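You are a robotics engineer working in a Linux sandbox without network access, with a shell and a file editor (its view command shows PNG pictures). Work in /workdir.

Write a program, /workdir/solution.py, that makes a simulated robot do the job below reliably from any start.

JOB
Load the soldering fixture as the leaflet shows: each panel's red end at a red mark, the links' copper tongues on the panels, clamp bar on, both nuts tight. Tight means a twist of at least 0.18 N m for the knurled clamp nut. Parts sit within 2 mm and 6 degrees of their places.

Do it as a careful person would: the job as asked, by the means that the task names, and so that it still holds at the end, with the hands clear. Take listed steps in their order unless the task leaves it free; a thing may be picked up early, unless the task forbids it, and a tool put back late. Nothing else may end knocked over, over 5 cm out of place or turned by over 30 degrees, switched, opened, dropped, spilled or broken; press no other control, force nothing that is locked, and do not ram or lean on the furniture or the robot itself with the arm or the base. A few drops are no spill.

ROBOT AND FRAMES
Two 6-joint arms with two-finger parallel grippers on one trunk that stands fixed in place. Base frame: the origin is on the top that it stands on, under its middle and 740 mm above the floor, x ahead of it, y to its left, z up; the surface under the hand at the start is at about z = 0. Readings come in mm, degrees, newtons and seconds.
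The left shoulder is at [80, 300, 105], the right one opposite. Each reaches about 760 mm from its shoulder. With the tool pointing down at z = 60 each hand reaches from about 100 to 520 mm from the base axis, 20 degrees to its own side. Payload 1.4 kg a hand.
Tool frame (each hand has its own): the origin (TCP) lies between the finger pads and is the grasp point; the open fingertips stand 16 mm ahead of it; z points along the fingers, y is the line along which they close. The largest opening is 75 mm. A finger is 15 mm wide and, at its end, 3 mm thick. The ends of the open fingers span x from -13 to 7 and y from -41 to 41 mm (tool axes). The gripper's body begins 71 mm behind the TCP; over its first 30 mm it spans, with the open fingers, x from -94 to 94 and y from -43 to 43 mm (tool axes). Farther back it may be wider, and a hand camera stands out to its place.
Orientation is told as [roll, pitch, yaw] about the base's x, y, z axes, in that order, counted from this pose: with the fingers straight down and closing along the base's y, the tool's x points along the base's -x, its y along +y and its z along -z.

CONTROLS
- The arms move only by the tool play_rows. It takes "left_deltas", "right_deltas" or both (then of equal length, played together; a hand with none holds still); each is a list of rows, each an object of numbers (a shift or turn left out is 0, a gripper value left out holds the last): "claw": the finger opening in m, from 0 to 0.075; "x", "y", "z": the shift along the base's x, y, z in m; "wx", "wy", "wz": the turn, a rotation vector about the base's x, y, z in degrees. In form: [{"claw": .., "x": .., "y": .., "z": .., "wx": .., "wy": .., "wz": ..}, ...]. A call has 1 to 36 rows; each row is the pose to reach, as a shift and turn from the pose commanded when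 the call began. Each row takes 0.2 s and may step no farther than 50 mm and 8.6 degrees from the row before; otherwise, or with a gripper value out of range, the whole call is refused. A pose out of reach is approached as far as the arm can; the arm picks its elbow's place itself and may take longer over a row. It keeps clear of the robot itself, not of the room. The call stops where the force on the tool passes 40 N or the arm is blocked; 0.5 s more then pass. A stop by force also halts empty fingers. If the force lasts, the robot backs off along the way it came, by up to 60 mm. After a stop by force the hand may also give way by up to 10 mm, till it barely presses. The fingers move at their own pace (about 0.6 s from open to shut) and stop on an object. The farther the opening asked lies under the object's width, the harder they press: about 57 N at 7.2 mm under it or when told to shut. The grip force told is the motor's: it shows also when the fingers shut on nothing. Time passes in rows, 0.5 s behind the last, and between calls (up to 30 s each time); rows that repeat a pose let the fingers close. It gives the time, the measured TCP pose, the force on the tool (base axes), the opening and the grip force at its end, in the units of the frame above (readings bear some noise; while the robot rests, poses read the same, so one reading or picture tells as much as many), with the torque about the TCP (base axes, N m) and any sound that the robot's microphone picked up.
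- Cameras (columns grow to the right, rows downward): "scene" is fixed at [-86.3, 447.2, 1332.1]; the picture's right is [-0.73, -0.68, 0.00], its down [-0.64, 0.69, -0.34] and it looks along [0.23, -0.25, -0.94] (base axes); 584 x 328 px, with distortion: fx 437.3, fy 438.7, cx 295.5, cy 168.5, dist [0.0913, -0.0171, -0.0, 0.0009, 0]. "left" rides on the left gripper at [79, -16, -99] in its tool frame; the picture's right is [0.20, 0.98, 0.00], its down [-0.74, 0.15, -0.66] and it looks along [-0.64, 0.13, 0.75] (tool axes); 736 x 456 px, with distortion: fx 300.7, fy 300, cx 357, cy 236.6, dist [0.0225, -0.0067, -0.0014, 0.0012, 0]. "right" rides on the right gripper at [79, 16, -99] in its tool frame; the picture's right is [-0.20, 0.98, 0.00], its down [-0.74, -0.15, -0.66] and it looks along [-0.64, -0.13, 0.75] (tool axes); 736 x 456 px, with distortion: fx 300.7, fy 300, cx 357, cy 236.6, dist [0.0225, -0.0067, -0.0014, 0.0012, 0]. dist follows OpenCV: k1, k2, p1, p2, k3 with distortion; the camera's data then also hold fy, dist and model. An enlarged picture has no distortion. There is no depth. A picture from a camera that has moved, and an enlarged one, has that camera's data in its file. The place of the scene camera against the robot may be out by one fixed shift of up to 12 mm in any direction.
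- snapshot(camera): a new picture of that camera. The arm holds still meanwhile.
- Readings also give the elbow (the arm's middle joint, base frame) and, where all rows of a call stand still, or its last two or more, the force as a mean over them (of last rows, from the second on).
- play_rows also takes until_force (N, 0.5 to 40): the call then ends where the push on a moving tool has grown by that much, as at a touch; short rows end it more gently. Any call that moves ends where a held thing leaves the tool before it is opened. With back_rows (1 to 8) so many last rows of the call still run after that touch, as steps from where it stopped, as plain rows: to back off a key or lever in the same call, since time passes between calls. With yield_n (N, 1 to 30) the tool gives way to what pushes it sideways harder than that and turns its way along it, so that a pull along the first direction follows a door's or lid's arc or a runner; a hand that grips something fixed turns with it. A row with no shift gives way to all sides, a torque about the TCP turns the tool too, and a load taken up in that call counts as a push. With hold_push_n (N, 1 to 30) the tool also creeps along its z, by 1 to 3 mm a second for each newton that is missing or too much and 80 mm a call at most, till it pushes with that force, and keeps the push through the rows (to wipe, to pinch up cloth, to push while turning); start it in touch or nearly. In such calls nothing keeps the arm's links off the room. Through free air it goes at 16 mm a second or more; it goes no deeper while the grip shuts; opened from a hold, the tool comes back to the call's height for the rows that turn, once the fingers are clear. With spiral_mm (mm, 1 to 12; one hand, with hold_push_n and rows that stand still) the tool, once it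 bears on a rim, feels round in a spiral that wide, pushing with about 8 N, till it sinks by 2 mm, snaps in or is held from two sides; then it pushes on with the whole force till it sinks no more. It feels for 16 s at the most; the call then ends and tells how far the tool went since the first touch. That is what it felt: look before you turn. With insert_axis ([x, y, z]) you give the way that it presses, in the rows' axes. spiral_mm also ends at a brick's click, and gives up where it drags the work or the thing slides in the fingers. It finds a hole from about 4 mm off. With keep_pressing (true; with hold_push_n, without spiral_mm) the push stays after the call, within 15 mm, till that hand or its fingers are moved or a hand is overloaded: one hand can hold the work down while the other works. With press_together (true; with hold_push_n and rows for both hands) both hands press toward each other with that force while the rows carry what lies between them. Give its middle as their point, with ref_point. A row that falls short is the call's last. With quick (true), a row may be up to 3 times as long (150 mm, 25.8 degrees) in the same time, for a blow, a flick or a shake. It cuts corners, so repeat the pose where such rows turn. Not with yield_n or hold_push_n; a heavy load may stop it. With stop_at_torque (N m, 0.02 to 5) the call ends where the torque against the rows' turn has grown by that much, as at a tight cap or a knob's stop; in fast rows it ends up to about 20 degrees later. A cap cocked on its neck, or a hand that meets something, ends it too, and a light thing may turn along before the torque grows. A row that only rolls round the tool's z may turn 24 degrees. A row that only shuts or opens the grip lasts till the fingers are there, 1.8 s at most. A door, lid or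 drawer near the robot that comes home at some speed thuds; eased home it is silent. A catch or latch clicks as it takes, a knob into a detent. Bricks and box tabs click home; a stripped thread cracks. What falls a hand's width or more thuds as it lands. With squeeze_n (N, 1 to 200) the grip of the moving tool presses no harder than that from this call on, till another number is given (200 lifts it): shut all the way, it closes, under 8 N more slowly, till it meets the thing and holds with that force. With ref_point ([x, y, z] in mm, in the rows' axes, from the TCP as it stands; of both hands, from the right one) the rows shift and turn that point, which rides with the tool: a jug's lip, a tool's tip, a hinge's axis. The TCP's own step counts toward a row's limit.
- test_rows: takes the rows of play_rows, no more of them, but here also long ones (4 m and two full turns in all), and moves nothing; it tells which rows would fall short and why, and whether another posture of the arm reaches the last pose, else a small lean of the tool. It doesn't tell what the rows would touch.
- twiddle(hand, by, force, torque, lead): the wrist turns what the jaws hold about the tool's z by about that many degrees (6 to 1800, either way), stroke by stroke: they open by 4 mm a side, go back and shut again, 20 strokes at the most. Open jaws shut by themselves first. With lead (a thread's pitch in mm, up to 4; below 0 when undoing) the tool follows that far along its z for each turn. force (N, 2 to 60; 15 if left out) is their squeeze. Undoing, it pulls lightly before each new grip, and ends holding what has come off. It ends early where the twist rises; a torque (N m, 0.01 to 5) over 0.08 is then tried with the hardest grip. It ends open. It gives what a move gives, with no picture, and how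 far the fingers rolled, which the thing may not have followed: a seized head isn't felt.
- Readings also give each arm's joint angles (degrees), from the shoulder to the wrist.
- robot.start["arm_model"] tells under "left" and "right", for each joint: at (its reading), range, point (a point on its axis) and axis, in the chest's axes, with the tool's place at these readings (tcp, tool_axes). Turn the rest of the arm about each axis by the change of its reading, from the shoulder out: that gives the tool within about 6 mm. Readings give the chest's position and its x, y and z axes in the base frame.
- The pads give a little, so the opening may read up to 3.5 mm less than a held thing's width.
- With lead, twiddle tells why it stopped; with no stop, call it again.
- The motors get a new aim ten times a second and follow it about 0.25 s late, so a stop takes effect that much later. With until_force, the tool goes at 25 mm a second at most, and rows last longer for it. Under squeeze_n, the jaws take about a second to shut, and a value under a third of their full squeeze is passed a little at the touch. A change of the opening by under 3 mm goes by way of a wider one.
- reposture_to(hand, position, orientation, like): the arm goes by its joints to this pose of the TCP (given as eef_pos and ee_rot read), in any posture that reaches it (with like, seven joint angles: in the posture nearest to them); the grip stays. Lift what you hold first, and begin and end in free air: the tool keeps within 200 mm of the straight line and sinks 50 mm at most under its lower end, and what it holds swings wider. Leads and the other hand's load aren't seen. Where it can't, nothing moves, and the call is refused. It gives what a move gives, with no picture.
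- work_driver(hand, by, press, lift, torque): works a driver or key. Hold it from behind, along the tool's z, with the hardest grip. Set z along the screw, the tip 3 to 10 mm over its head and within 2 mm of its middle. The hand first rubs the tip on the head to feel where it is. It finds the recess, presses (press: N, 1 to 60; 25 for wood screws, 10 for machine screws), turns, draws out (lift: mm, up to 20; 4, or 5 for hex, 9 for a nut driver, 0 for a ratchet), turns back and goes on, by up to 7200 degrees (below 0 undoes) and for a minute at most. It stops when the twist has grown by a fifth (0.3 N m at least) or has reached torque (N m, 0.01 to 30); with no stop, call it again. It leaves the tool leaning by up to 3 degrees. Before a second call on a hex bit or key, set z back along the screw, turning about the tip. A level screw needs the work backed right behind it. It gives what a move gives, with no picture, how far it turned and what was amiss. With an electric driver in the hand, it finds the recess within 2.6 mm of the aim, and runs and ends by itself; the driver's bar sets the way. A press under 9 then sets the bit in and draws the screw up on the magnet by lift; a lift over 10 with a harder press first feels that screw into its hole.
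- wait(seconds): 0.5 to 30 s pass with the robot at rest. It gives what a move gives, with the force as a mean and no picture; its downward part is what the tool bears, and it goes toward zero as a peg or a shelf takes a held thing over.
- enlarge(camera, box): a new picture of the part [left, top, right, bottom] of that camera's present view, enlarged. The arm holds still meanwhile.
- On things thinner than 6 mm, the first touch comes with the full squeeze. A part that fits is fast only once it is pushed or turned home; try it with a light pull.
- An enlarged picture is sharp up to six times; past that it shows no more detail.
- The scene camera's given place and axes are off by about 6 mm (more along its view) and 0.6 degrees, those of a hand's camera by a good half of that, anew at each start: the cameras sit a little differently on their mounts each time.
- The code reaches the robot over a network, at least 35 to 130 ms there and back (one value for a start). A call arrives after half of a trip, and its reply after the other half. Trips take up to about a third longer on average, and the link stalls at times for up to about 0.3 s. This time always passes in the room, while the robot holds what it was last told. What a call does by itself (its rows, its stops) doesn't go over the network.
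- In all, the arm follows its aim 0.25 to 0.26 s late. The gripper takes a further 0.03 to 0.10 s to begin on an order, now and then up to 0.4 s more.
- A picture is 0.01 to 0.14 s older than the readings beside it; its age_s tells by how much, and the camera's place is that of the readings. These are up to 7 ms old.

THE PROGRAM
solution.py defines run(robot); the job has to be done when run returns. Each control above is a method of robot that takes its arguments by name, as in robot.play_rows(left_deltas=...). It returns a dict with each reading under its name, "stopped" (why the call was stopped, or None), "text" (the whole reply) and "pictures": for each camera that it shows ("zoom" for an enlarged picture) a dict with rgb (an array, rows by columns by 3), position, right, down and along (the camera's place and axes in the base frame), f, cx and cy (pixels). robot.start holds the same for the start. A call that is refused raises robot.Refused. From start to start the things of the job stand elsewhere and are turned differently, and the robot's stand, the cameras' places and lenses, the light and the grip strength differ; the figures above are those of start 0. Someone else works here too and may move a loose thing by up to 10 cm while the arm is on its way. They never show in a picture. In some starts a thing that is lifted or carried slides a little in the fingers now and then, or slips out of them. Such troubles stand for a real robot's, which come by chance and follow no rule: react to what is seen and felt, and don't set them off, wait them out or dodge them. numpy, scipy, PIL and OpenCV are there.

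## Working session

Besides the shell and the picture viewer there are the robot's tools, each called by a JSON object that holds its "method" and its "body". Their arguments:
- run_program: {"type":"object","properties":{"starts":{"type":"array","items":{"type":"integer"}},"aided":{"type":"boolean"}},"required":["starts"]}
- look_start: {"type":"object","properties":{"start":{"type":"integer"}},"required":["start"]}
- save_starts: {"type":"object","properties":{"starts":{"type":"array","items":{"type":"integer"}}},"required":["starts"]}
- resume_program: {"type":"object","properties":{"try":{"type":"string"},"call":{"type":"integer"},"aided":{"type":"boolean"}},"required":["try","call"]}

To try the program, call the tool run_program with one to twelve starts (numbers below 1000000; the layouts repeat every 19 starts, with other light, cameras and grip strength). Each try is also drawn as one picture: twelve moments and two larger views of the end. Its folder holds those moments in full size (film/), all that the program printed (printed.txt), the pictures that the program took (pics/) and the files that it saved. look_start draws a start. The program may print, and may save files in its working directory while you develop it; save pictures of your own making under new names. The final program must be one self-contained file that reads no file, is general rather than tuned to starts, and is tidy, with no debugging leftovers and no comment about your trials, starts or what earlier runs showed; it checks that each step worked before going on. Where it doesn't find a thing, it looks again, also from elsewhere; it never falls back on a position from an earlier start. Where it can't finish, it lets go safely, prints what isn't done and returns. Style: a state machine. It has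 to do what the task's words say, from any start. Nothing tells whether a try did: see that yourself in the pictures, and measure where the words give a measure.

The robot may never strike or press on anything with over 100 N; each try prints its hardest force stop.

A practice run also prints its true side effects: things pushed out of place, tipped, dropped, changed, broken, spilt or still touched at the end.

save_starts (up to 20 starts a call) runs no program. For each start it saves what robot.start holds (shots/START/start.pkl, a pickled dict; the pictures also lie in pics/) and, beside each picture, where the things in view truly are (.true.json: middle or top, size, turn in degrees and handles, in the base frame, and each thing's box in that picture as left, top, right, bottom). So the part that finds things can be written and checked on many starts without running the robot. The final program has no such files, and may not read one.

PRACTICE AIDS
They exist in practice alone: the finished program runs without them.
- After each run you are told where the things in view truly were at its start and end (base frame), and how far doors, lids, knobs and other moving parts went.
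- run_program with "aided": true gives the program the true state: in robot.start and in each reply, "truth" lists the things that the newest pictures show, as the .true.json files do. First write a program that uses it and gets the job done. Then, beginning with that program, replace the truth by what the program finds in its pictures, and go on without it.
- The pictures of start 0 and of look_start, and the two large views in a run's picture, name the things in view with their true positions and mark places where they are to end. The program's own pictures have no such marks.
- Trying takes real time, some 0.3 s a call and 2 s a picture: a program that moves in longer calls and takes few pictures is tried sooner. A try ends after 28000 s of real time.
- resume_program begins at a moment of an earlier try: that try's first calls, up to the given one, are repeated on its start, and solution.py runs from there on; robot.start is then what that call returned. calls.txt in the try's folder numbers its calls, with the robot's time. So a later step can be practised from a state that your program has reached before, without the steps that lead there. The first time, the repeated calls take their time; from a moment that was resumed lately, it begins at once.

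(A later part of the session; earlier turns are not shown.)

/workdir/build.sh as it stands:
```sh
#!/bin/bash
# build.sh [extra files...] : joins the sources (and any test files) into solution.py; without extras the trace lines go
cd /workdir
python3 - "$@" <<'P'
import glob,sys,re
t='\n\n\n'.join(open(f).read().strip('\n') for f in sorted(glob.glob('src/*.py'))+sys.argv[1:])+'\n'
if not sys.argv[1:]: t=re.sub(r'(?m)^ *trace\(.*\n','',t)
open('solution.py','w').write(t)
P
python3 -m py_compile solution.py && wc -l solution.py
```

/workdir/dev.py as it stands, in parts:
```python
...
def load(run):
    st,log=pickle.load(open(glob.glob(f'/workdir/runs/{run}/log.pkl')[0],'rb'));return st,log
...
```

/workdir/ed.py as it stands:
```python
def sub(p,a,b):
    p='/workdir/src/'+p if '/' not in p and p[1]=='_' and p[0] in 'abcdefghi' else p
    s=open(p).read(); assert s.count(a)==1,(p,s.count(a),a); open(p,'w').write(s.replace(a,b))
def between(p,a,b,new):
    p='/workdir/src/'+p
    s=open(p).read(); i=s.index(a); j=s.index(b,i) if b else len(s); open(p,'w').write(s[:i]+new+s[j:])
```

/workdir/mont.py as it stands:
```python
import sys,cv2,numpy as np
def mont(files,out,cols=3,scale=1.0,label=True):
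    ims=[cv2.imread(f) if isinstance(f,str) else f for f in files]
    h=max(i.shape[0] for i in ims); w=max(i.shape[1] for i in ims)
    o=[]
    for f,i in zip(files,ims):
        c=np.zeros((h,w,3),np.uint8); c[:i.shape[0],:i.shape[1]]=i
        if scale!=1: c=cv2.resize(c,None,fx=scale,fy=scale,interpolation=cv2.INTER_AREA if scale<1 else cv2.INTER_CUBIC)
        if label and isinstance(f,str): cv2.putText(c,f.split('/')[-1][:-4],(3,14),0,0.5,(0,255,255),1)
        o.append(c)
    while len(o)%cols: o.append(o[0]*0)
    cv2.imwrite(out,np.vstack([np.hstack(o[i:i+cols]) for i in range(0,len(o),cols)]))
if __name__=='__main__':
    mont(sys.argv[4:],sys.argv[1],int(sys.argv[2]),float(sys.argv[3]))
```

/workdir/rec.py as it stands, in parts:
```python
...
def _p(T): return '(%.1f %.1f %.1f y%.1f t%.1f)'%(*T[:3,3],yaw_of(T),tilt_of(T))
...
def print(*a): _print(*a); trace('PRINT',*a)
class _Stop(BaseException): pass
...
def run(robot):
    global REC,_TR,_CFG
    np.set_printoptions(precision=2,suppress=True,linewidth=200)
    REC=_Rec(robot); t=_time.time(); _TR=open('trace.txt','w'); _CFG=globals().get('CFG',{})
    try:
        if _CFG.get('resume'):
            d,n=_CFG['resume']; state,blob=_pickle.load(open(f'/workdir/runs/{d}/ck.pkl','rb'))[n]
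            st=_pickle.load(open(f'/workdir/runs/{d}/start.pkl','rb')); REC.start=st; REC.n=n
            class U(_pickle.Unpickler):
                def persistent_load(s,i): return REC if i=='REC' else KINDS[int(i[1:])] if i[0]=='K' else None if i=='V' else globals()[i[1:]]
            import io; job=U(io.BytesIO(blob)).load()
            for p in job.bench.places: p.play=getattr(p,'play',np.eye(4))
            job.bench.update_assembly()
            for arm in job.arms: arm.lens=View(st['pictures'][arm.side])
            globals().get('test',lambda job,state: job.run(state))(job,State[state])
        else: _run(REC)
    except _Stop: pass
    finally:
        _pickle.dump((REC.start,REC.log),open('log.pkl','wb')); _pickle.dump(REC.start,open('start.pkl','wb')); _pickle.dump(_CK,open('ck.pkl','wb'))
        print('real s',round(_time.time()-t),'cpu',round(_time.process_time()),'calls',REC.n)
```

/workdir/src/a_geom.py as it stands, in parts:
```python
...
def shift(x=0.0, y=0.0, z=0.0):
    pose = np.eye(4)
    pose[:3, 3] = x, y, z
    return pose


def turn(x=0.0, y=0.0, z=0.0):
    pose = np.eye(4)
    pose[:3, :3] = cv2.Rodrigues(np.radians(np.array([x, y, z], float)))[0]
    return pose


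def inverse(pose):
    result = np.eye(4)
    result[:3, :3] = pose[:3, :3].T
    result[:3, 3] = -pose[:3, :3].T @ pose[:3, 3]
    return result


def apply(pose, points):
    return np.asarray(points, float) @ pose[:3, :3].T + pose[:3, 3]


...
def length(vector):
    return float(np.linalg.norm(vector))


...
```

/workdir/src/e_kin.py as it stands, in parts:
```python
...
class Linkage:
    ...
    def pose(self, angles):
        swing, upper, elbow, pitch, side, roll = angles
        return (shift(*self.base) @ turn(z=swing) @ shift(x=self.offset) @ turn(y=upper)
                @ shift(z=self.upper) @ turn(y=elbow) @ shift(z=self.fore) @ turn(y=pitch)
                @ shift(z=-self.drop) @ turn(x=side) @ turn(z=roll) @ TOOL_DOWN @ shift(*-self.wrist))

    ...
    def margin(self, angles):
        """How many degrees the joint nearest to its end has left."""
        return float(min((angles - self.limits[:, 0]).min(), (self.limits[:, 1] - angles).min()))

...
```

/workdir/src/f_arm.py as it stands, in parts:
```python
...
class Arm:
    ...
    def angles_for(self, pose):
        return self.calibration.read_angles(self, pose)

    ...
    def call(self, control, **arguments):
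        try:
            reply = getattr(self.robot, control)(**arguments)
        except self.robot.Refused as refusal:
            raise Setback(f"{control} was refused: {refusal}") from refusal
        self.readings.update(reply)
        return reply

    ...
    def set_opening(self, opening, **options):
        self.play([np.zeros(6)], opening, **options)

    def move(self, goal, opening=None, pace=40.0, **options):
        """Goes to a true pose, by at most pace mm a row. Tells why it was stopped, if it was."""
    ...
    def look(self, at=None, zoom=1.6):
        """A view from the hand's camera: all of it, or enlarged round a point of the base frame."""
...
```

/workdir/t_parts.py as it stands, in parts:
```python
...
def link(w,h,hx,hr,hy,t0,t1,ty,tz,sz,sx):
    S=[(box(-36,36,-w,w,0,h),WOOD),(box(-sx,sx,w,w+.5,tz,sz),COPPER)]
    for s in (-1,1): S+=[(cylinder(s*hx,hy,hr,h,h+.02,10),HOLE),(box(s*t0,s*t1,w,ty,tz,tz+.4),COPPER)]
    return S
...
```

```bash
cd /workdir && cat src/g_bench.py src/h_plan.py; cat show.py
```

```text
# ----------------------------------------------------------------------------------------------
# What is known of the bench: the fixture, its places, the loose parts and the free table.
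# ----------------------------------------------------------------------------------------------

GRID = 10.0
TABLE_CELLS = np.moveaxis(np.mgrid[0:560:GRID, -820:820:GRID, 0:1], 0, -1)[:, :, 0]
BAR_SEAT = PAD_TOP + 3
NUT_SEAT = BAR_SEAT + 12


@dataclasses.dataclass(eq=False)
class Place:
    name: str
    kind: Kind
    pose: np.ndarray     # in the fixture's frame
    filled: bool = False
    screwing_arm: Arm = None     # while its nut is on the thread but not yet tight
    play: np.ndarray = dataclasses.field(default_factory=shift)     # how its part sits in it
    setbacks: int = 0

    def home(self, fixture, part):
        """Of the poses in which a part fills this place, the one nearest to the part's own."""
        if self.kind is NUTS:
            return fixture @ self.pose @ turn(z=yaw_of(inverse(fixture) @ part))
        return min((fixture @ self.pose @ turn(z=twin) for twin in self.kind.twins),
                   key=lambda pose: length(difference(pose, part)))

    def error(self, fixture, part):
        return difference(inverse(self.home(fixture, part)) @ part, np.eye(4))

    def holds(self, fixture, part, slack=0.0):
        error = self.error(fixture, part)
        return length(error[:2]) < 1.7 + slack and abs(error[2]) < 1.6 + slack and length(error[3:]) < 3 + slack


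@dataclasses.dataclass(eq=False)
class Part:
    kind: Kind
    pose: np.ndarray     # in the base frame
    merit: float = 0.0
    rim: np.ndarray = ()     # points of the tray's rim close by


def leaflet_places():
    """The places in the leaflet's order; a panel's +x end is red, a link's tongues point along +y."""
    places = [Place(f"panel {i + 1}", PANELS, shift(0, NEST_Y[i], PAD_TOP) @ turn(z=90 - 90 * MARK_SIDE[i]))
              for i in (0, 2, 4, 1, 3)]
    places += [Place(f"link between panels {i + 1} and {i + 2}", LINKS,
                     shift(-MARK_SIDE[i] * PIN_X, NEST_Y[i] - 29, PLATE_TOP) @ turn(z=-90 * MARK_SIDE[i]))
               for i in (0, 2, 1, 3)]
    places.append(Place("clamp bar", BARS, shift(z=BAR_SEAT) @ turn(z=90)))
    return places + [Place(f"nut beside panel {n}", NUTS, shift(0, y, NUT_SEAT))
                     for n, y in ((1, STUD_Y), (5, -STUD_Y))]


class Bench:
    def __init__(self):
        self.calibration = Calibration()
        self.places = leaflet_places()
        self.parts = []
        self.assembly = FIXTURE
        self.bare = np.zeros(TABLE_CELLS.shape[:2], bool)

    @property
    def fixture(self):
        return self.calibration.fixture()

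    def loose(self, kind):
        return [part for part in self.parts if part.kind is kind]

    def open_places(self, kind):
        return [place for place in self.places if place.kind is kind and not place.filled]

    def lacks(self, kind):
        return len(self.loose(kind)) < len(self.open_places(kind))

    def forget(self, part):
        self.parts = [other for other in self.parts if other is not part]

    def shape_with(self, places):
        """One shape of the fixture and the parts in these places, to be recognised as a whole."""
        solids = fixture_solids([place.pose[1, 3] for place in places if place.kind is PANELS])
        for place in places:
            for corners, material in place.kind.shape.solids:
                look = STEEL if place.kind in (BARS, NUTS) else SHADED if material == DARK else material
                solids.append((apply(place.pose @ place.play, corners), look))
        return Shape(solids)

    def update_assembly(self):
        self.assembly = self.shape_with([place for place in self.places if place.filled])

    def sight_fixture(self, arm, view, others=(), learn=True):
        """The fixture's pose as this view has it; the sighting also refines the calibration."""
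        for span in (7.5, 25):
            fit = locate(view, self.assembly, [self.fixture], (8, 8, 8, 1.5, 1.5, 1.5), others, span)
            trace("fixture", view, fit, self.fixture)
            if good(fit, 0.62, 60):
                if learn and good(fit, 0.8, 150):
                    self.calibration.add(arm, inverse(arm.mount @ fit.pose))
                    view.pose = arm.pose @ arm.mount
                return view.pose @ fit.pose
        raise Setback("the fixture is not seen where it should be")

    def shows_filled(self, view, fixture, place):
        """Whether a view from some way off shows a part in this place."""
        rest = self.shape_with([other for other in self.places if other.filled and other is not place])
        fit = locate(view, place.kind.shape, [fixture @ place.pose], (0.7, 0.7, 0.7, 1, 1, 1), [(rest, fixture)])
        trace("  inspect " + place.name, view, fit, fixture @ place.pose)
        return good(fit, 0.75, 20) and place.holds(fixture, fit.world, slack=0.4)

    def scan(self, view):
        """Notes the loose parts and the bare table that a view shows; gives the parts seen."""
        pixels = view.pixels(TABLE_CELLS)
        near = np.linalg.norm(TABLE_CELLS - place_of(view.pose), axis=2) < 2.2 * view.pose[2, 3]
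        paint = np.where(view.inside(pixels, 6) & near, paint_of(view.colours(pixels)), NOTHING)
        self.bare = (self.bare | (paint == MAT)) & ~np.isin(paint, (RED, WOOD, BLUE, CELL))
        seen = []
        for kind in KINDS:
            filled = [place for place in self.places if place.kind is kind and (place.filled or place.screwing_arm)]
            for fit in kind.find(view) if self.open_places(kind) else ():
                if all(length(place.error(self.fixture, fit.world)[:2]) > 15 for place in filled):
                    seen.append(self.note(kind, fit, view))
                    trace("  seen " + kind.name, view, fit)
        return seen

    def note(self, kind, fit, view):
        same = [part for part in self.loose(kind)
                if kind is BARS or length(difference(part.pose, fit.world)[:2]) < max(kind.width, 20)]
        part = same[0] if same else Part(kind, fit.world, -math.inf)
        self.parts = [other for other in self.parts if other not in same] + [part]
        if fit.merit > 0.8 * part.merit or length(difference(part.pose, fit.world)[:2]) > 12:
            part.pose, part.merit = fit.world, fit.merit
            part.rim = tray_rim(view, fit.world)
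        return part

    def clearance(self, points, but):
        """How far these points stay from the fixture, its load and the loose parts."""
        things = [(self.assembly, self.fixture)]
        things += [(part.kind.shape, part.pose) for part in self.parts if part is not but]
        return min(shape.distance(apply(inverse(pose), points)) for shape, pose in things)

    def on_fixture(self, part):
        return bool(np.all(np.abs(apply(inverse(self.fixture), place_of(part.pose))[:2]) < (75, 190)))

    def has_room(self, part, pose):
        """Whether a long part could lie so, on bare mat from end to end."""
        points = apply(pose, [(x, 0, 5) for x in np.linspace(-part.kind.radius, part.kind.radius, 25)])
        cells = np.clip(np.round((points - TABLE_CELLS[0, 0])[:, :2] / GRID), 0, np.array(self.bare.shape) - 1)
        return self.bare[tuple(cells.astype(int).T)].all() and self.clearance(points, part) > 20

    def free_spots(self, radius, but):
        """Points of the table with bare mat all round."""
        room = cv2.distanceTransform(np.pad(self.bare, 1).astype(np.uint8), cv2.DIST_L2, 5)[1:-1, 1:-1] * GRID
        spots = TABLE_CELLS[::2, ::2][room[::2, ::2] > radius]
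        return [spot for spot in spots if self.clearance(np.array([spot + 5 * UP]), but) > radius]


def tray_rim(view, pose):
    """Points of the black tray's rim round a part, also where the part hides it."""
    cells = np.moveaxis(np.mgrid[-48:49:2, -48:49:2, 8:9], 0, -1)[:, :, 0] + (*pose[:2, 3], 0)
    pixels = view.pixels(cells)
    paint = paint_of(view.colours(pixels))
    hidden = np.isfinite(cast_all(view.fingers, view.rays(pixels.reshape(-1, 2)))[0]).reshape(paint.shape)
    hidden |= ~view.inside(pixels, 8)

    def near(mask, size=5):
        return cv2.dilate(mask.astype(np.uint8), np.ones((size, size), np.uint8)) > 0

    dark = near(~near((paint != DARK) | near(hidden)))
    if dark.sum() < 60:
        return np.zeros((0, 3))
    tray = cv2.fillConvexPoly(np.zeros(dark.shape, np.uint8), cv2.convexHull(np.argwhere(dark)[:, ::-1]), 1) > 0
    return cells[tray & near(~tray) & ~near(hidden, 11)]
# ----------------------------------------------------------------------------------------------
# Planning: where to look from, which hand takes which part how, and where it puts it down.
# ----------------------------------------------------------------------------------------------

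CARRY_HEIGHT = STUD_TOP + 11       # of a carried part's underside
STEEPEST_LEAN = 22.0               # of a hand that takes a part which lies aslant
STROKE_STEP, STROKE_ROWS = 12, 14  # of the hand as it turns a nut
RELAY_COST = 30.0
IMPOSSIBLE = 1e4


@dataclasses.dataclass(eq=False)
class Plan:
    arm: Arm
    part: Part
    grasp: np.ndarray    # the tool's pose in the part's frame
    goal: np.ndarray     # the part's pose at the end, in the base frame
    direct: bool         # whether the goal is the part's place, rather than a spot on the table
    cost: float


def in_sight(arm, pose, points):
    """How large these points' surroundings would show in the hand's camera; 0 where hidden."""
    seen = apply(inverse(pose @ arm.mount), points)
    hidden = np.isfinite(finger_shape(FULL_OPENING).cast(inverse(arm.mount), seen)[0])
    return (arm.lens.inside(arm.lens.project(seen), 35) & ~hidden) * 300 / np.linalg.norm(seen, axis=1)


def lookout_settings(arm):
    settings = itertools.product(range(-75, 91, 15), (200, 260, 320), range(-90, 91, 45))
    return [np.array(setting) for setting in settings
            if arm.margin(arm.lookout(*setting)) > 3 and arm.room(arm.lookout(*setting)) > 30]


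def lookouts(arm, points, avoid=None):
    """Poses with a good view of the points, the best first, each unlike the ones before it.

    avoid: the other arm, if it is not parked.
    """
    def apart(pose):
        return np.linalg.norm(arm.extent(pose)[:, None] - avoid.extent(avoid.pose), axis=2).min() > 170

    settings = [setting for setting in lookout_settings(arm) if avoid is None or apart(arm.lookout(*setting))]
    settings.sort(key=lambda setting: -in_sight(arm, arm.lookout(*setting), points).sum())
    while settings:
        best = settings[0]
        yield arm.lookout(*best)
        settings = [setting for setting in settings if length((setting - best) / (30, 100, 70)) > 1]


def search_round(arms, arm, middle, reach):
    """(arm, pose) after (arm, pose) that together cover the table, beginning round a point of it."""
    cells = TABLE_CELLS[6:46:3, ::3].reshape(-1, 3)
    interest = 1 / (1 + (np.linalg.norm(cells - middle, axis=1) / reach) ** 4)
    options = [(other, other.lookout(*setting)) for other in arms for setting in lookout_settings(other)]
    cover = np.array([np.clip(3 * in_sight(*option, cells) - 2, 0, 0.85) for option in options])
    while True:
        best = np.argmax(cover @ interest * [1.0 if other is arm else 0.6 for other, _ in options])
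        yield options[best]
        arm, interest, cover[best] = options[best][0], interest * (1 - cover[best]), 0


def strain(arm, part_pose, grasp):
    """How awkward it is to hold a part so and to lift it: 0 if easy, IMPOSSIBLE if it can't be done."""
    tool = part_pose @ grasp
    lifted = shift(z=max(CARRY_HEIGHT - part_pose[2, 3], ROAMING_HEIGHT - tool[2, 3])) @ tool
    margin, room = min(arm.margin(tool) - 2, arm.margin(lifted)), arm.room(tool)
    if margin < 1 or room < 0:
        return IMPOSSIBLE
    failures = sum(length(difference(tool, pose)) < 12 for pose in arm.failed_poses)
    return max(0.0, 8 - margin) + max(0.0, 30 - room, CLEAR_OF_TRUNK - tool[0, 3]) / 6 + 15 * failures


def lies_flat(kind, pose):
    """Whether this is a panel with no room under its edges, so that the fingertips have to touch the table."""
    return kind is PANELS and pose[2, 3] < 8


def grasps(kind, pose):
    """The ways to hold a part that lies so, as (grasp, cost). A leaning hand reaches farther."""
    tip = 0.0 if lies_flat(kind, pose) else kind.tip_height
    yaws = range(0, 360, 15) if kind is NUTS else (0, 180)
    leans = (0,) if kind is NUTS or lies_flat(kind, pose) else (0, -14, 14, 28) if kind is LINKS else (0, -14, 14)
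    righted = turn(*unit(np.cross(UP, pose[2, :3])) * max(0.0, tilt_of(pose) - STEEPEST_LEAN))
    for yaw, lean, aside in itertools.product(yaws, leans, (0, -14, 14) if kind is LINKS else (0,)):
        grasp = (shift(aside, 0, tip + abs(lean) / 12) @ righted @ turn(z=yaw) @ turn(y=lean)
                 @ shift(x=-1.5, z=FINGER_TIP) @ TOOL_DOWN)
        yield grasp, abs(lean) / 2 + abs(aside) / 2.5 + 40 * max(0.0, abs((pose @ grasp)[2, 1]) - 0.05)


def crowding(bench, part, grasp):
    """The cost of what stands where the open fingers come down."""
    sweep = np.linspace(part.kind.width / 2 + 2, part.kind.opening / 2 + 4, 4)
    points = apply(part.pose @ grasp, [(x, side * y, z) for side in (-1, 1) for y in sweep
                                       for x, z in ((6, 16), (0, 16), (-6, 16), (6, 6), (-14, 6), (-24, -4))])
    room = bench.clearance(points, but=part)
    if len(part.rim):
        room = min(room, np.linalg.norm(points[:, None] - part.rim, axis=2).min() - 2)
    return 3 * max(0.0, 4 - room) ** 1.5


def ways_to_take(bench, arms, part):
    """(arm, grasp, cost) for each way to pick a part up. The first arm is the one at work."""
    for (grasp, cost), arm in itertools.product(grasps(part.kind, part.pose), arms):
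        cost += strain(arm, part.pose, grasp) + (0 if arm is arms[0] else 2)
        if cost < IMPOSSIBLE and not arm.meets_body(part.pose @ grasp):
            yield arm, grasp, cost + crowding(bench, part, grasp)


def direct_plans(bench, part, place, ways):
    goals = [bench.fixture @ place.pose @ turn(z=twin) for twin in place.kind.twins]
    if place.kind is BARS:
        goals = [place.home(bench.fixture, part.pose)]
    for (arm, grasp, cost), goal in itertools.product(ways, goals):
        cost += strain(arm, goal, grasp) + length((place_of(goal) - arm.linkage.base)[:2]) / 200
        if place.kind is NUTS and cost < IMPOSSIBLE:
            cost += (abs(arm.angles_for(goal @ grasp)[5]) / 30 + length(place_of(goal) - arm.linkage.base) / 100
                     + min(strain(arm, goal @ turn(z=yaw), grasp) for yaw in (-85, 85)))
        if cost < IMPOSSIBLE:
            yield Plan(arm, part, grasp, goal, True, cost)


def cheapest(plans):
    return min(plans, key=lambda plan: plan.cost, default=None)


def relay_plan(bench, arms, part, place, ways):
    """A move to a free spot of the table from which one of the hands can bring the part home."""
    kind, home = part.kind, bench.fixture @ place.pose
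    on_table = list(grasps(kind, np.eye(4)))[::6 if kind is NUTS else 1]
    finishes = [cheapest(direct_plans(bench, part, place, [(arm, *grasp)])) for arm in arms for grasp in on_table]
    finishes = [finish for finish in finishes if finish]
    if kind is NUTS:
        ways = [way for arm in arms for way in sorted((way for way in ways if way[0] is arm), key=lambda way: way[2])[:1]]
    yaws = [yaw_of(place.home(bench.fixture, part.pose))] if kind is BARS else range(0, 360, 30)

    def detour(spot):
        return (length(spot - place_of(part.pose)) + length(spot - place_of(home))) / 100

    best = None
    for spot in sorted(bench.free_spots(min(kind.radius, 36) + 12, but=part), key=detour):
        if best and best.cost < detour(spot) + 4:
            break
        for goal in (shift(*spot) @ turn(z=yaw) for yaw in yaws):
            first = cheapest(Plan(arm, part, grasp, goal, False, cost + strain(arm, goal, grasp))
                             for arm, grasp, cost in ways)
            if first and first.cost < IMPOSSIBLE and finishes and (kind is not BARS or bench.has_room(part, goal)):
                first.cost += detour(spot) + min(last.cost + strain(last.arm, goal, last.grasp) for last in finishes)
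                if first.cost < (best.cost if best else IMPOSSIBLE):
                    best = first
    return best


def plan_for(bench, arms, part, place, takers):
    """The move that brings a part to a place, or else nearer to it, in one of the takers' hands."""
    ways = list(ways_to_take(bench, takers, part))
    plan = cheapest(direct_plans(bench, part, place, ways))
    if plan and plan.cost < RELAY_COST + min(cost for _, _, cost in ways):
        return plan
    return relay_plan(bench, arms, part, place, ways) or plan


def choose_plan(bench, arms, place):
    """The next move for a place, sharing the parts out so that few need a second grip."""
    parts, costs = bench.loose(place.kind), []
    for part in parts:
        ways = list(ways_to_take(bench, arms, part))
        costs.append([min([plan.cost for plan in direct_plans(bench, part, other, ways)] + [RELAY_COST])
                      for other in bench.open_places(place.kind)])
    chosen = linear_sum_assignment(np.transpose(costs))[1][0]
    order = sorted(range(len(parts)), key=lambda i: (not bench.on_fixture(parts[i]), i != chosen, costs[i][0]))
    return next(filter(None, (plan_for(bench, arms, parts[i], place, arms) for i in order)), None)


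def stroke_start(arm, nut):
    """The grip on a nut from which the hand can turn it clockwise the farthest."""
    def grip(yaw):
        return nut @ turn(z=yaw) @ shift(z=NUTS.tip_height + FINGER_TIP) @ TOOL_DOWN

    yaws = range(0, 360, STROKE_STEP)
    reachable = {yaw for yaw in yaws if arm.can_reach(grip(yaw))}

    def merit(yaw):
        stroke = [(yaw - STROKE_STEP * row) % 360 for row in range(STROKE_ROWS + 2)]
        rows = len(list(itertools.takewhile(reachable.__contains__, stroke)))
        return rows, -abs(arm.angles_for(grip(stroke[len(stroke) // 2]))[5])

    return grip(max(yaws, key=merit))
# show.py run cols scale [w] n... : views with their fits
from dev import *
a=sys.argv[1:];run,cols,sc=a[0],int(a[1]),float(a[2]);mode=a[3] if not a[3].isdigit() else 'p'
st,log=load(run+'*');ims=[]
for n in map(int,[x for x in a[3:] if x.isdigit()]):
    e=log[n];v=getview(e);im=draw(v,[],sc)
    for tag,pose,args,vp in e[4]:
        if not args or mode=='r': continue
        sh=shp(args[0])
        if mode=='w': wire(v,sh,pose,sc,im)
        else:
            o=Outline(v,sh,pose,v.fingers+[(shp(s),inverse(vp)@p) for s,p in args[3] if s],5)
            if not len(o): continue
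            ed,nr,f=o.search(v,pose,3);px=o.project(v,pose)[0];m=f&(abs(np.sum((ed-px)*nr,1))<1.5)
            for p,k in zip(px,m): cv2.circle(im,tuple(int(round(x)) for x in ((p+.5)*sc-.5)),1,(0,255,0) if k else (255,0,255),-1)
    cv2.putText(im,f'{n} {v.side}',(3,12),0,.45,(0,255,255));ims.append(im)
H=max(i.shape[0] for i in ims);W=max(i.shape[1] for i in ims)
out=np.zeros((H*-(-len(ims)//cols),W*cols,3),np.uint8)
for k,i in enumerate(ims): out[k//cols*H:][:i.shape[0],k%cols*W:][:,:i.shape[1]]=i
cv2.imwrite('view/m.png',out)
```

```bash
cd /workdir && for s in 5 9 16; do echo == $s; tail -8 runs/023_start$s/trace.txt; ls runs/023_start$s; done; cat dev.py
```

```text
== 5
57   seen link v56 (158.9 -340.5 9.0 y-166.4 t3.1) sh0.91 n96 m76
57   seen link v56 (244.6 -365.5 10.7 y103.8 t1.3) sh0.83 n85 m47
59 approach [-3. -1.1 3. ] right (158.9 -340.5 9.0 y-166.4 t3.1)->(400.0 -280.0 0.0 y60.0 t0.0) lean28 False c28
59 STATE GRASP
61 pregrasp v60 (159.6 -340.5 7.1 y-166.5 t1.5) sh0.95 n114 m100 d[-0.7 0.3 -1.9 1.5 -0.3 -0. ]
63 at grasp [ 0.8 -0.1 -0.4 0.3 -0. -0.1] [ 2.3 1. -0.6]
64 closed 11.50 [ 0.8 -0. 0.2 0.4 -0.2 -0.2] [ 0.2 0.6 -1. ] 36.30
64 PRINT real s 172 cpu 22 calls 64
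calls.txt
ck.pkl
film
film.png
log.pkl
pics
printed.txt
solution.py
start.pkl
trace.txt
== 9
26   seen link v25 (173.1 -454.9 4.6 y85.7 t1.4) sh1.00 n92 m92
26   seen nut v25 (302.1 -511.8 3.2 y0.5 t6.1) sh0.96 n52 m48
26 approach [-1.5 -0.1 1.3] right (197.6 -501.5 5.2 y-93.9 t2.2)->(301.3 -3.1 12.0 y90.3 t0.0) lean0 True c2
26 STATE GRASP
28 pregrasp v27 (197.8 -501.5 4.5 y-93.8 t1.3) sh1.00 n108 m108 d[ 0. 0.1 -0.7 -1. 0.2 0.1]
29 at grasp [ 0.6 -0.8 -0.2 -0.1 0.4 0.1] [-1.2 -0.6 0.6]
30 closed 11.20 [ 0.4 -0.8 0.7 -0.3 0.5 0.2] [-0.3 -0.1 0.8] 39.60
30 PRINT real s 87 cpu 14 calls 30
calls.txt
ck.pkl
film
film.png
log.pkl
pics
printed.txt
solution.py
start.pkl
trace.txt
== 16
55   seen link v54 (152.1 -437.3 9.0 y89.6 t2.9) sh0.99 n107 m103
55   seen nut v54 (348.3 -430.7 2.6 y1.0 t0.3) sh0.97 n29 m27
67 approach [-0.3 0.8 4. ] right (152.1 -437.3 9.0 y89.6 t2.9)->(302.3 -103.9 12.0 y89.9 t0.0) lean28 True c24
67 STATE GRASP
69 pregrasp v68 (152.4 -437.5 7.8 y89.6 t1.9) sh0.97 n111 m104 d[-0.3 -0.2 -1.2 0.9 -0.3 0. ]
70 at grasp [ 0.3 0.7 -0.7 0.1 0.4 -0.1] [-0.6 -1.3 1. ]
71 closed 11.40 [-0.1 0.6 0.3 0.1 0.5 0.1] [-0.2 -1.8 1.1] 36.40
71 PRINT real s 136 cpu 15 calls 71
calls.txt
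ck.pkl
film
film.png
log.pkl
pics
printed.txt
solution.py
start.pkl
trace.txt
import glob,pickle,sys,time,json,os
import numpy as np
np.set_printoptions(precision=2,suppress=True,linewidth=200)
for _f in sorted(glob.glob('/workdir/src/*.py')):
    exec(compile(open(_f).read(),_f,'exec'),globals())
from mont import mont
def trace(*a): pass
def draw(view,items,scale=1,im=None):
    if im is None: im=cv2.resize(np.clip(view.rgb[...,::-1],0,255).astype(np.uint8),None,fx=scale,fy=scale,interpolation=cv2.INTER_CUBIC)
    for fit in items:
        if not hasattr(fit,'outline'): continue
        px,_=fit.outline.project(view,fit.pose)
        for p,m in zip(px,fit.matched):
            cv2.circle(im,tuple(int(round(v)) for v in ((p+.5)*scale-.5)),1,(0,255,0) if m else (255,0,255),-1)
    return im
def wire(view,shape,pose,scale=1,im=None,col=(0,255,255)):
    if im is None: im=draw(view,[],scale)
    C=apply(pose,shape.corners);px=(view.project(C)+.5)*scale-.5
    facing = shape.planes[:, :3] @ place_of(inverse(pose)) + shape.planes[:, 3] > 0
    for e in shape.edges:
        if (facing[e[2]] or facing[e[3]]) and min(C[e[0],2],C[e[1],2])>10:
            cv2.line(im,tuple(int(v*16) for v in px[e[0]]),tuple(int(v*16) for v in px[e[1]]),col,1,cv2.LINE_AA,4)
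    return im

def param_fit(build,par,views,poses,others=None,fixed=(),iters=(6,4,3,3),doubt=(20,20,20,8,8,8),extra=None,guess=None,pw=0.1):
    names=[k for k in par if k not in fixed];N=len(names);extra=extra or [()]*len(views)
    doubt=np.broadcast_to(np.array(doubt,float),(len(views),6));guess=guess or list(poses);par0=dict(par)
    for reach in iters:
        SH={}
        for ex in set(extra):
            sh=Shape(build(*ex,**par));D=[]
            for k in names:
                q=dict(par);q[k]+=0.01
                D.append((np.vstack([c for c,_ in build(*ex,**q)])-sh.corners)/0.01)
            SH[ex]=sh,np.array(D)
        obs=[]
        for i,v in enumerate(views):
            sh,D=SH[extra[i]]
            o=Outline(v,sh,poses[i],others[i] if others else (),4.0);e,n,f=o.search(v,poses[i],reach)
            a,b,s=o.source[f,0].astype(int),o.source[f,1].astype(int),o.source[f,2:3]
            obs.append([o.points[f],D[:,a]*(1-s)+D[:,b]*s,e[f],n[f]])
        for soft in np.geomspace(reach/2,max(reach/6,.6),5):
            H=np.zeros((N+6*len(views),)*2);g=np.zeros(len(H));R=[]
            H[range(N),range(N)]+=pw**2;g[:N]+=pw**2*np.array([par0[k]-par[k] for k in names])
            for i,(P,dP,e,n) in enumerate(obs):
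                seen=apply(poses[i],P);r=np.sum((e-views[i].project(seen))*n,1);R.append(r)
                pull=np.column_stack([n,-np.sum(n*seen[:,:2],1)/seen[:,2]])*views[i].f/seen[:,2:]@poses[i][:3,:3]
                J=np.hstack([np.einsum('knc,nc->nk',dP,pull),pull,np.radians(np.cross(P,pull))]);w=1/(1+(r/soft)**2)**2
                idx=np.r_[:N,N+6*i:N+6*i+6]
                H[np.ix_(idx,idx)]+=J.T*w@J;g[idx]+=J.T*w@r
                H[idx[N:],idx[N:]]+=1/doubt[i]**2;g[idx[N:]]+=difference(inverse(poses[i])@guess[i],np.eye(4))/doubt[i]**2
            x=np.linalg.solve(H,g)
            for j,k in enumerate(names): par[k]+=x[j]
            for i in range(len(views)):
                poses[i]=poses[i]@moved(np.eye(4),x[N+6*i:][:6]);obs[i][0]=obs[i][0]+np.tensordot(x[:N],obs[i][1],1)
    R=np.concatenate(R)
    print('med',np.median(abs(R)),len(R),{k:round(float(v),2) for k,v in par.items()})
    return par,poses
from lib0 import rpy2R
def rpose(o,h):
    T=np.eye(4);T[:3,:3]=rpy2R(o[h+'_ee_rot']);T[:3,3]=o[h+'_eef_pos'];return T
def load(run):
    st,log=pickle.load(open(glob.glob(f'/workdir/runs/{run}/log.pkl')[0],'rb'));return st,log
def getview(e):
    p=dict(list(e[3]['pictures'].values())[0]);p['rgb']=cv2.imdecode(p['rgb'],1);v=View(p);v.side='scene'
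    if e[1]: v.pose=e[1]['pose'];v.mount=e[1]['mount'];v.side=e[1]['side'];v.fingers=[(finger_shape(round(e[1]['opening'])+.01),inverse(v.mount))]
    v.truth=e[3].get('truth')
    return v
def views(run): 
    out=[]
    for i,e in enumerate(load(run)[1]):
        if e[3]['pictures']: v=getview(e);v.n=i;out.append(v)
    return out
_SC={}
def shp(s):
    if isinstance(s,str): return globals()[s]
    if id(s) not in _SC: _SC[id(s)]=(s,Shape(s))
    return _SC[id(s)][1]
```

```bash
cd /workdir && python3 - <<'P'
from ed import *
sub('rec.py',"""            d,n=_CFG['resume']; state,blob=_pickle.load(open(f'/workdir/runs/{d}/ck.pkl','rb'))[n]
            st=_pickle.load(open(f'/workdir/runs/{d}/start.pkl','rb')); REC.start=st; REC.n=n
""","")
sub('rec.py',"""            import io; job=U(io.BytesIO(blob)).load()
""","""            import io; opts=[]
            for d,n in (_CFG['resume'] if isinstance(_CFG['resume'],list) else [_CFG['resume']]):
                state,blob=_pickle.load(open(f'/workdir/runs/{d}/ck.pkl','rb'))[n]; job=U(io.BytesIO(blob)).load()
                opts.append((sum(length(np.subtract(job.arm.readings[k],robot.start[k])) for k in ('left_eef_pos','right_eef_pos')),d,n,state,job))
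            _,d,n,state,job=min(opts,key=lambda o:o[0])
            st=_pickle.load(open(f'/workdir/runs/{d}/start.pkl','rb')); REC.start=st; REC.n=n
""")
P
cat > cfg.py <<'P'
CFG=dict(resume=[('023_start9',30),('023_start5',64),('023_start16',71)])
def _tr(job,tag):
    arm=job.arm; v=arm.look()
    T=[t for t in arm.readings.get('truth',[]) if 'tray' in t['name'] or ('link' in t['name'] and length(np.subtract(t['centre'][:2],arm.pose[:2,3]))<22)]
    print(tag,_p(arm.pose@job.held),arm.force,arm.readings[arm.side+'_wrist_torque'],arm.opening,[(t['centre'],t['yaw'],t['tilt'],t['foot_top_z']) for t in T])
def test(job,state):
    arm=job.arm; link=arm.pose@job.held
    _tr(job,'start')
    for a in (12,-12):
        e=-6*np.sign(a)
        print(arm.move(link@shift(y=e,z=-1)@turn(x=a)@shift(y=-e)@inverse(job.held),pace=4)); _tr(job,'roll %d'%a)
    arm.move(shift(z=3)@link@inverse(job.held),pace=4); _tr(job,'back')
    arm.move(shift(z=15)@link@inverse(job.held),pace=4); _tr(job,'up')
P
./build.sh cfg.py rec.py
```

```text
1827 solution.py
```

{"method": "resume_program", "body": {"try": "023_start9", "call": 30, "aided": true}}

```text
start 9: the program ran to its end; ended at 67 s after 9 calls; force stops 0; side effects: sf link3 is still touched; picture: runs/024_start9/film.png
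truly, at the start (base frame, mm): red-tipped solar panel middle [273.0, 257.0, 17.0], turned -91.0 degrees; red-tipped solar panel middle [272.0, 165.0, 17.0], turned 89.0 degrees; red-tipped solar panel middle [337.0, 257.0, 17.0], turned 89.0 degrees; red-tipped solar panel middle [336.0, 165.0, 17.0], turned -91.0 degrees; red-tipped solar panel middle [401.0, 210.0, 17.0], turned -91.0 degrees; tab link middle [177.0, -347.0, 15.0], turned -94.0 degrees; tab link middle [169.0, -452.0, 15.0], turned -94.0 degrees; tab link middle [283.0, -337.0, 15.0], turned -9.0 degrees; tab link middle [204.0, -501.0, 16.0], turned 86.0 degrees; clamp bar middle [368.0, -188.0, 6.0], turned 90.0 degrees; knurled clamp nut middle [377.0, -415.0, 8.0], turned 28.0 degrees; knurled clamp nut middle [303.0, -510.0, 12.0], turned -5.0 degrees; panel rest middle [337.0, 211.0, 8.0], turned -91.0 degrees; leaflet middle [540.0, -123.0, 133.0], turned -93.0 degrees; black parts tray middle [230.0, -404.0, 5.0], turned -94.0 degrees
truly, at the end (base frame, mm): red-tipped solar panel middle [273.0, 257.0, 17.0], turned -91.0 degrees; red-tipped solar panel middle [272.0, 165.0, 17.0], turned 89.0 degrees; red-tipped solar panel middle [337.0, 257.0, 17.0], turned 89.0 degrees; red-tipped solar panel middle [336.0, 165.0, 17.0], turned -91.0 degrees; red-tipped solar panel middle [401.0, 210.0, 17.0], turned -91.0 degrees; tab link middle [168.0, -452.0, 22.0], turned -94.0 degrees; tab link middle [283.0, -337.0, 17.0], turned -9.0 degrees; tab link middle [203.0, -501.0, 25.0], turned 86.0 degrees; clamp bar middle [368.0, -188.0, 6.0], turned 90.0 degrees; knurled clamp nut middle [377.0, -415.0, 8.0], turned 28.0 degrees; knurled clamp nut middle [303.0, -510.0, 21.0], turned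 -5.0 degrees; black parts tray middle [230.0, -404.0, 10.0], turned -94.0 degrees; panel rest middle [337.0, 211.0, 8.0], turned -91.0 degrees
start (197.6 -500.6 3.9 y-94.0 t1.9) [-0.3 -0.1  0.8] [0.03, 0.0, -0.04] 11.2 [([204.0, -501.0, 16.0], 86.0, 0, [5.0, 27.0]), ([230.0, -404.0, 5.0], -94.0, 0, [0.0, 10.0])]
None
roll 12 (197.6 -501.7 10.2 y-94.0 t12.7) [ 3.  -1.3  4.3] [0.15, 0.58, 0.02] 11.4 [([201.0, -500.0, 22.0], 85.0, 9, [9.0, 36.0]), ([229.0, -404.0, 13.0], -94.0, 5, [0.0, 26.0])]
None
roll -12 (194.6 -499.3 2.6 y-94.2 t9.1) [-2.9  0.6  3.4] [0.1, -0.27, 0.02] 12.1 [([204.0, -501.0, 16.0], 86.0, 2, [4.0, 27.0]), ([230.0, -404.0, 5.0], -94.0, 0, [0.0, 10.0])]
back (197.4 -501.0 2.6 y-94.1 t0.8) [ 0.8 -1.7  0.5] [0.11, 0.1, -0.05] 11.1 [([204.0, -501.0, 16.0], 86.0, 2, [4.0, 28.0]), ([230.0, -404.0, 5.0], -94.0, 0, [0.0, 10.0])]
up (196.9 -499.7 12.6 y-94.1 t1.7) [-0.2  1.5 -3.5] [-0.19, 0.05, -0.06] 11.1 [([203.0, -501.0, 25.0], 86.0, 1, [14.0, 37.0]), ([230.0, -404.0, 10.0], -94.0, 2, [0.0, 20.0])]
real s 21 cpu 1 calls 39
```

```bash
cd /workdir && python3 show.py 024 2 1 r 0 2 4 8 && ls runs/024_start9/film
```

```text
00_0s.png
01_6s.png
02_16s.png
03_22s.png
04_31s.png
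05_39s.png
06_39s.png
07_44s.png
08_53s.png
09_59s.png
10_65s.png
11_67s.png
```

View /workdir/view/m.png

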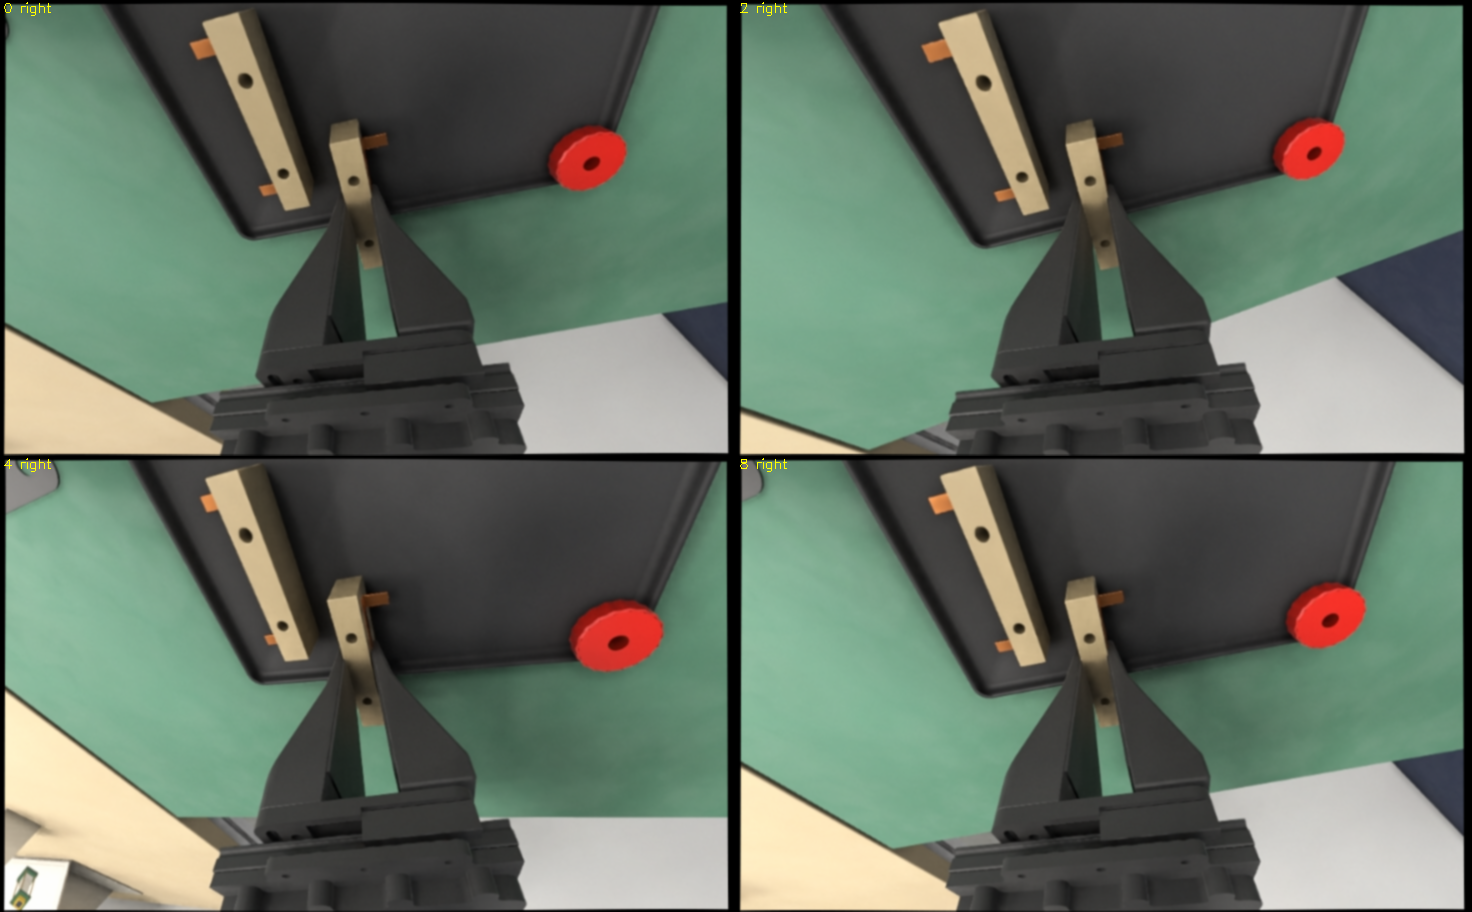

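```bash
cd /workdir && cat > cfg.py <<'P'
CFG=dict(resume=[('023_start9',30),('023_start5',64),('023_start16',71)])
def _tr(job,tag):
    arm=job.arm; v=arm.look()
    T=[t for t in arm.readings.get('truth',[]) if 'tray' in t['name'] or ('link' in t['name'] and length(np.subtract(t['centre'][:2],arm.pose[:2,3]))<22)]
    print(tag,_p(arm.pose@job.held),arm.force,arm.readings[arm.side+'_wrist_torque'],arm.opening,*['| %d %d %d y%d t%d z%d-%d'%(*t['centre'],t['yaw'],t['tilt'],*t['foot_top_z']) for t in T])
def test(job,state):
    arm=job.arm; link=arm.pose@job.held
    def go(tag,T,**k): 
        s=arm.move(link@T@inverse(job.held),pace=4,**k); _tr(job,tag+(' STOP' if s else ''))
    arm.set_opening(0,squeeze_n=200)
    go('up',shift(z=12))
    for i in range(2):
        arm.call('wait',seconds=30); _tr(job,'waited')
    go('press',shift(z=-25))
    for a in (12,24,-12,-24): go('roll %d'%a,shift(z=-25)@turn(x=a))
    go('back',shift(z=-10))
    go('up',shift(z=12))
P
./build.sh cfg.py rec.py
```

```text
1831 solution.py
```

{"method": "resume_program", "body": {"try": "023_start9", "call": 30, "aided": true}}

```text
start 9: the program ran to its end; ended at 141 s after 21 calls; force stops 1, the hardest at 44 N; side effects: sf link3 is still touched; picture: runs/025_start9/film.png
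truly, at the start (base frame, mm): red-tipped solar panel middle [273.0, 257.0, 17.0], turned -91.0 degrees; red-tipped solar panel middle [272.0, 165.0, 17.0], turned 89.0 degrees; red-tipped solar panel middle [337.0, 257.0, 17.0], turned 89.0 degrees; red-tipped solar panel middle [336.0, 165.0, 17.0], turned -91.0 degrees; red-tipped solar panel middle [401.0, 210.0, 17.0], turned -91.0 degrees; tab link middle [177.0, -347.0, 15.0], turned -94.0 degrees; tab link middle [169.0, -452.0, 15.0], turned -94.0 degrees; tab link middle [283.0, -337.0, 15.0], turned -9.0 degrees; tab link middle [204.0, -501.0, 16.0], turned 86.0 degrees; clamp bar middle [368.0, -188.0, 6.0], turned 90.0 degrees; knurled clamp nut middle [377.0, -415.0, 8.0], turned 28.0 degrees; knurled clamp nut middle [303.0, -510.0, 12.0], turned -5.0 degrees; panel rest middle [337.0, 211.0, 8.0], turned -91.0 degrees; leaflet middle [540.0, -123.0, 133.0], turned -93.0 degrees; black parts tray middle [230.0, -404.0, 5.0], turned -94.0 degrees
truly, at the end (base frame, mm): red-tipped solar panel middle [273.0, 257.0, 17.0], turned -91.0 degrees; red-tipped solar panel middle [272.0, 165.0, 17.0], turned 89.0 degrees; red-tipped solar panel middle [337.0, 257.0, 17.0], turned 89.0 degrees; red-tipped solar panel middle [336.0, 165.0, 17.0], turned -91.0 degrees; red-tipped solar panel middle [401.0, 210.0, 17.0], turned -91.0 degrees; tab link middle [177.0, -348.0, 15.0], turned -94.0 degrees; tab link middle [170.0, -454.0, 15.0], turned -94.0 degrees; tab link middle [283.0, -338.0, 15.0], turned -9.0 degrees; tab link middle [206.0, -502.0, 15.0], turned 86.0 degrees; clamp bar middle [368.0, -188.0, 6.0], turned 90.0 degrees; knurled clamp nut middle [377.0, -415.0, 8.0], turned 28.0 degrees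; knurled clamp nut middle [304.0, -510.0, 12.0], turned -5.0 degrees; black parts tray middle [231.0, -405.0, 5.0], turned -94.0 degrees; panel rest middle [337.0, 211.0, 8.0], turned -91.0 degrees
up (197.3 -499.9 9.9 y-94.0 t1.8) [ 0.5 -0.1 -3.4] [-0.15, -0.06, 0.02] 11.2 | 203 -501 22 y85 t0 z11-33 | 230 -404 8 y-94 t1 z0-16
waited (197.7 -500.6 10.8 y-93.9 t1.8) [-0.1  0.3 -3.1] [-0.15, -0.04, 0.02] 11.1 | 204 -501 23 y86 t1 z11-34 | 230 -405 8 y-94 t2 z0-16
waited (197.5 -500.7 11.5 y-93.9 t1.8) [ 0.  -1.1 -3.2] [-0.09, -0.07, 0.01] 11.1 | 204 -501 23 y86 t1 z11-35 | 230 -405 8 y-94 t2 z0-17
press (198.3 -501.7 2.9 y-93.9 t2.0) [-0.9 -1.7 15.5] [0.0, 0.14, -0.01] 11.1 | 204 -502 16 y86 t2 z4-29 | 230 -405 5 y-94 t0 z0-10
roll 12 (199.4 -499.0 -2.1 y-94.0 t14.8) [-7.1 -0.8 33. ] [0.26, 0.44, 0.19] 11.7 | 203 -502 17 y85 t10 z4-30 | 230 -405 5 y-94 t0 z0-10
roll 24 STOP (201.3 -501.7 3.1 y-93.9 t18.1) [-1.5 -0.7  3.5] [0.06, 0.22, 0.2] 11.6 | 202 -502 17 y86 t14 z4-31 | 230 -405 5 y-94 t0 z0-10
roll -12 (195.7 -501.0 -0.9 y-93.9 t9.9) [-4.6 -0.8 19.8] [0.18, -0.36, 0.02] 12.8 | 205 -502 16 y86 t2 z4-28 | 231 -405 5 y-94 t0 z0-10
roll -24 (193.2 -499.3 -1.4 y-93.1 t24.1) [ 0.2 -2.9 27.9] [0.13, -0.42, -0.16] 12.9 | 207 -502 14 y86 t15 z1-28 | 231 -405 5 y-94 t0 z0-10
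back (198.7 -499.0 -7.1 y-94.1 t0.7) [-0.9 -0.6 39.5] [-0.17, 0.67, 0.09] 12.9 | 206 -502 15 y86 t7 z2-28 | 231 -405 5 y-94 t0 z0-10
up (200.0 -501.9 -2.6 y-93.9 t2.7) [-2.   3.4 21. ] [-0.2, 0.41, 0.19] 12.2 | 206 -502 15 y86 t2 z4-27 | 231 -405 5 y-94 t0 z0-10
real s 140 cpu 1 calls 51
```

```bash
cd /workdir && cat > cfg.py <<'P'
CFG=dict(resume=[('023_start9',30),('023_start5',64),('023_start16',71)])
def _tr(job,tag):
    arm=job.arm; v=arm.look()
    T=[t for t in arm.readings.get('truth',[]) if 'tray' in t['name'] or ('link' in t['name'] and length(np.subtract(t['centre'][:2],(arm.pose@job.held)[:2,3]))<25)]
    print(tag,_p(arm.pose@job.held),arm.force,arm.readings[arm.side+'_wrist_torque'],arm.opening,*['| %d %d %d y%d t%d z%d-%d'%(*t['centre'],t['yaw'],t['tilt'],*t['foot_top_z']) for t in T])
def test(job,state):
    arm=job.arm; link=arm.pose@job.held
    rim=apply(inverse(link),job.plan.part.rim); rim=rim[abs(rim[:,1])<14]; x=np.median(rim[:,0]); print('rim x',x,len(rim))
    def go(tag,T,**k): 
        g=link@T@inverse(job.held)
        if arm.margin(g)<1: print(tag,'unreachable',arm.angles_for(g)); return
        s=arm.move(g,pace=4,**k); _tr(job,tag+(' STOP' if s else ''))
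    arm.set_opening(0,squeeze_n=200)
    for a in (15,25,35,45,55): go('pitch %d'%a,shift(x,0,4+22*math.sin(math.radians(a)))@turn(y=a*np.sign(x))@shift(-x))
    go('up',shift(z=20))
P
./build.sh cfg.py rec.py
```

```text
1829 solution.py
```

{"method": "resume_program", "body": {"try": "023_start9", "call": 30, "aided": true}}

```text
start 9: the program ran to its end; ended at 71 s after 9 calls; force stops 0; side effects: none; picture: runs/026_start9/film.png
truly, at the start (base frame, mm): red-tipped solar panel middle [273.0, 257.0, 17.0], turned -91.0 degrees; red-tipped solar panel middle [272.0, 165.0, 17.0], turned 89.0 degrees; red-tipped solar panel middle [337.0, 257.0, 17.0], turned 89.0 degrees; red-tipped solar panel middle [336.0, 165.0, 17.0], turned -91.0 degrees; red-tipped solar panel middle [401.0, 210.0, 17.0], turned -91.0 degrees; tab link middle [177.0, -347.0, 15.0], turned -94.0 degrees; tab link middle [169.0, -452.0, 15.0], turned -94.0 degrees; tab link middle [283.0, -337.0, 15.0], turned -9.0 degrees; tab link middle [204.0, -501.0, 16.0], turned 86.0 degrees; clamp bar middle [368.0, -188.0, 6.0], turned 90.0 degrees; knurled clamp nut middle [377.0, -415.0, 8.0], turned 28.0 degrees; knurled clamp nut middle [303.0, -510.0, 12.0], turned -5.0 degrees; panel rest middle [337.0, 211.0, 8.0], turned -91.0 degrees; leaflet middle [540.0, -123.0, 133.0], turned -93.0 degrees; black parts tray middle [230.0, -404.0, 5.0], turned -94.0 degrees
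truly, at the end (base frame, mm): red-tipped solar panel middle [273.0, 257.0, 17.0], turned -91.0 degrees; red-tipped solar panel middle [272.0, 165.0, 17.0], turned 89.0 degrees; red-tipped solar panel middle [337.0, 257.0, 17.0], turned 89.0 degrees; red-tipped solar panel middle [336.0, 165.0, 17.0], turned -91.0 degrees; red-tipped solar panel middle [401.0, 210.0, 17.0], turned -91.0 degrees; tab link middle [168.0, -460.0, 15.0], turned -93.0 degrees; tab link middle [277.0, -371.0, 12.0], turned -7.0 degrees; tab link middle [202.0, -506.0, 16.0], turned 86.0 degrees; clamp bar middle [368.0, -188.0, 6.0], turned 90.0 degrees; knurled clamp nut middle [377.0, -415.0, 8.0], turned 28.0 degrees; knurled clamp nut middle [302.0, -519.0, 13.0], turned -6.0 degrees; black parts tray middle [227.0, -409.0, 5.0], turned -94.0 degrees; panel rest middle [337.0, 211.0, 8.0], turned -91.0 degrees
rim x 17.15427115868721 30
pitch 15 (194.2 -512.9 8.9 y-93.4 t12.5) [ 0.3  1.9 -3.2] [-0.38, 0.09, -0.03] 11.1 | 202 -517 20 y86 t10 z3-37 | 227 -419 22 y-94 t8 z0-44
pitch 25 (198.3 -504.4 20.5 y-93.3 t25.0) [-0.9  5.  -3.8] [-0.41, 0.12, 0.01] 11.1 | 205 -511 30 y87 t23 z6-54 | 229 -416 53 y-93 t20 z8-99
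pitch 35 STOP (197.7 -488.9 41.8 y-94.1 t38.3) [ 0.1 -1.6 -0.1] [0.0, 0.01, 0.01] 0.0 | 202 -506 16 y86 t2 z5-28 | 227 -409 5 y-94 t0 z0-10
pitch 45 unreachable [-73.41  44.78  67.28 -71.22  15.68 -13.19]
pitch 55 unreachable [-74.22  54.02  59.04 -61.88  17.17  -9.77]
up (196.9 -500.8 24.6 y-94.1 t2.4) [ 0.6 -1.8 -0.6] [0.05, 0.01, 0.02] 0.0 | 202 -506 16 y86 t2 z5-28 | 227 -409 5 y-94 t0 z0-10
real s 25 cpu 1 calls 39
```

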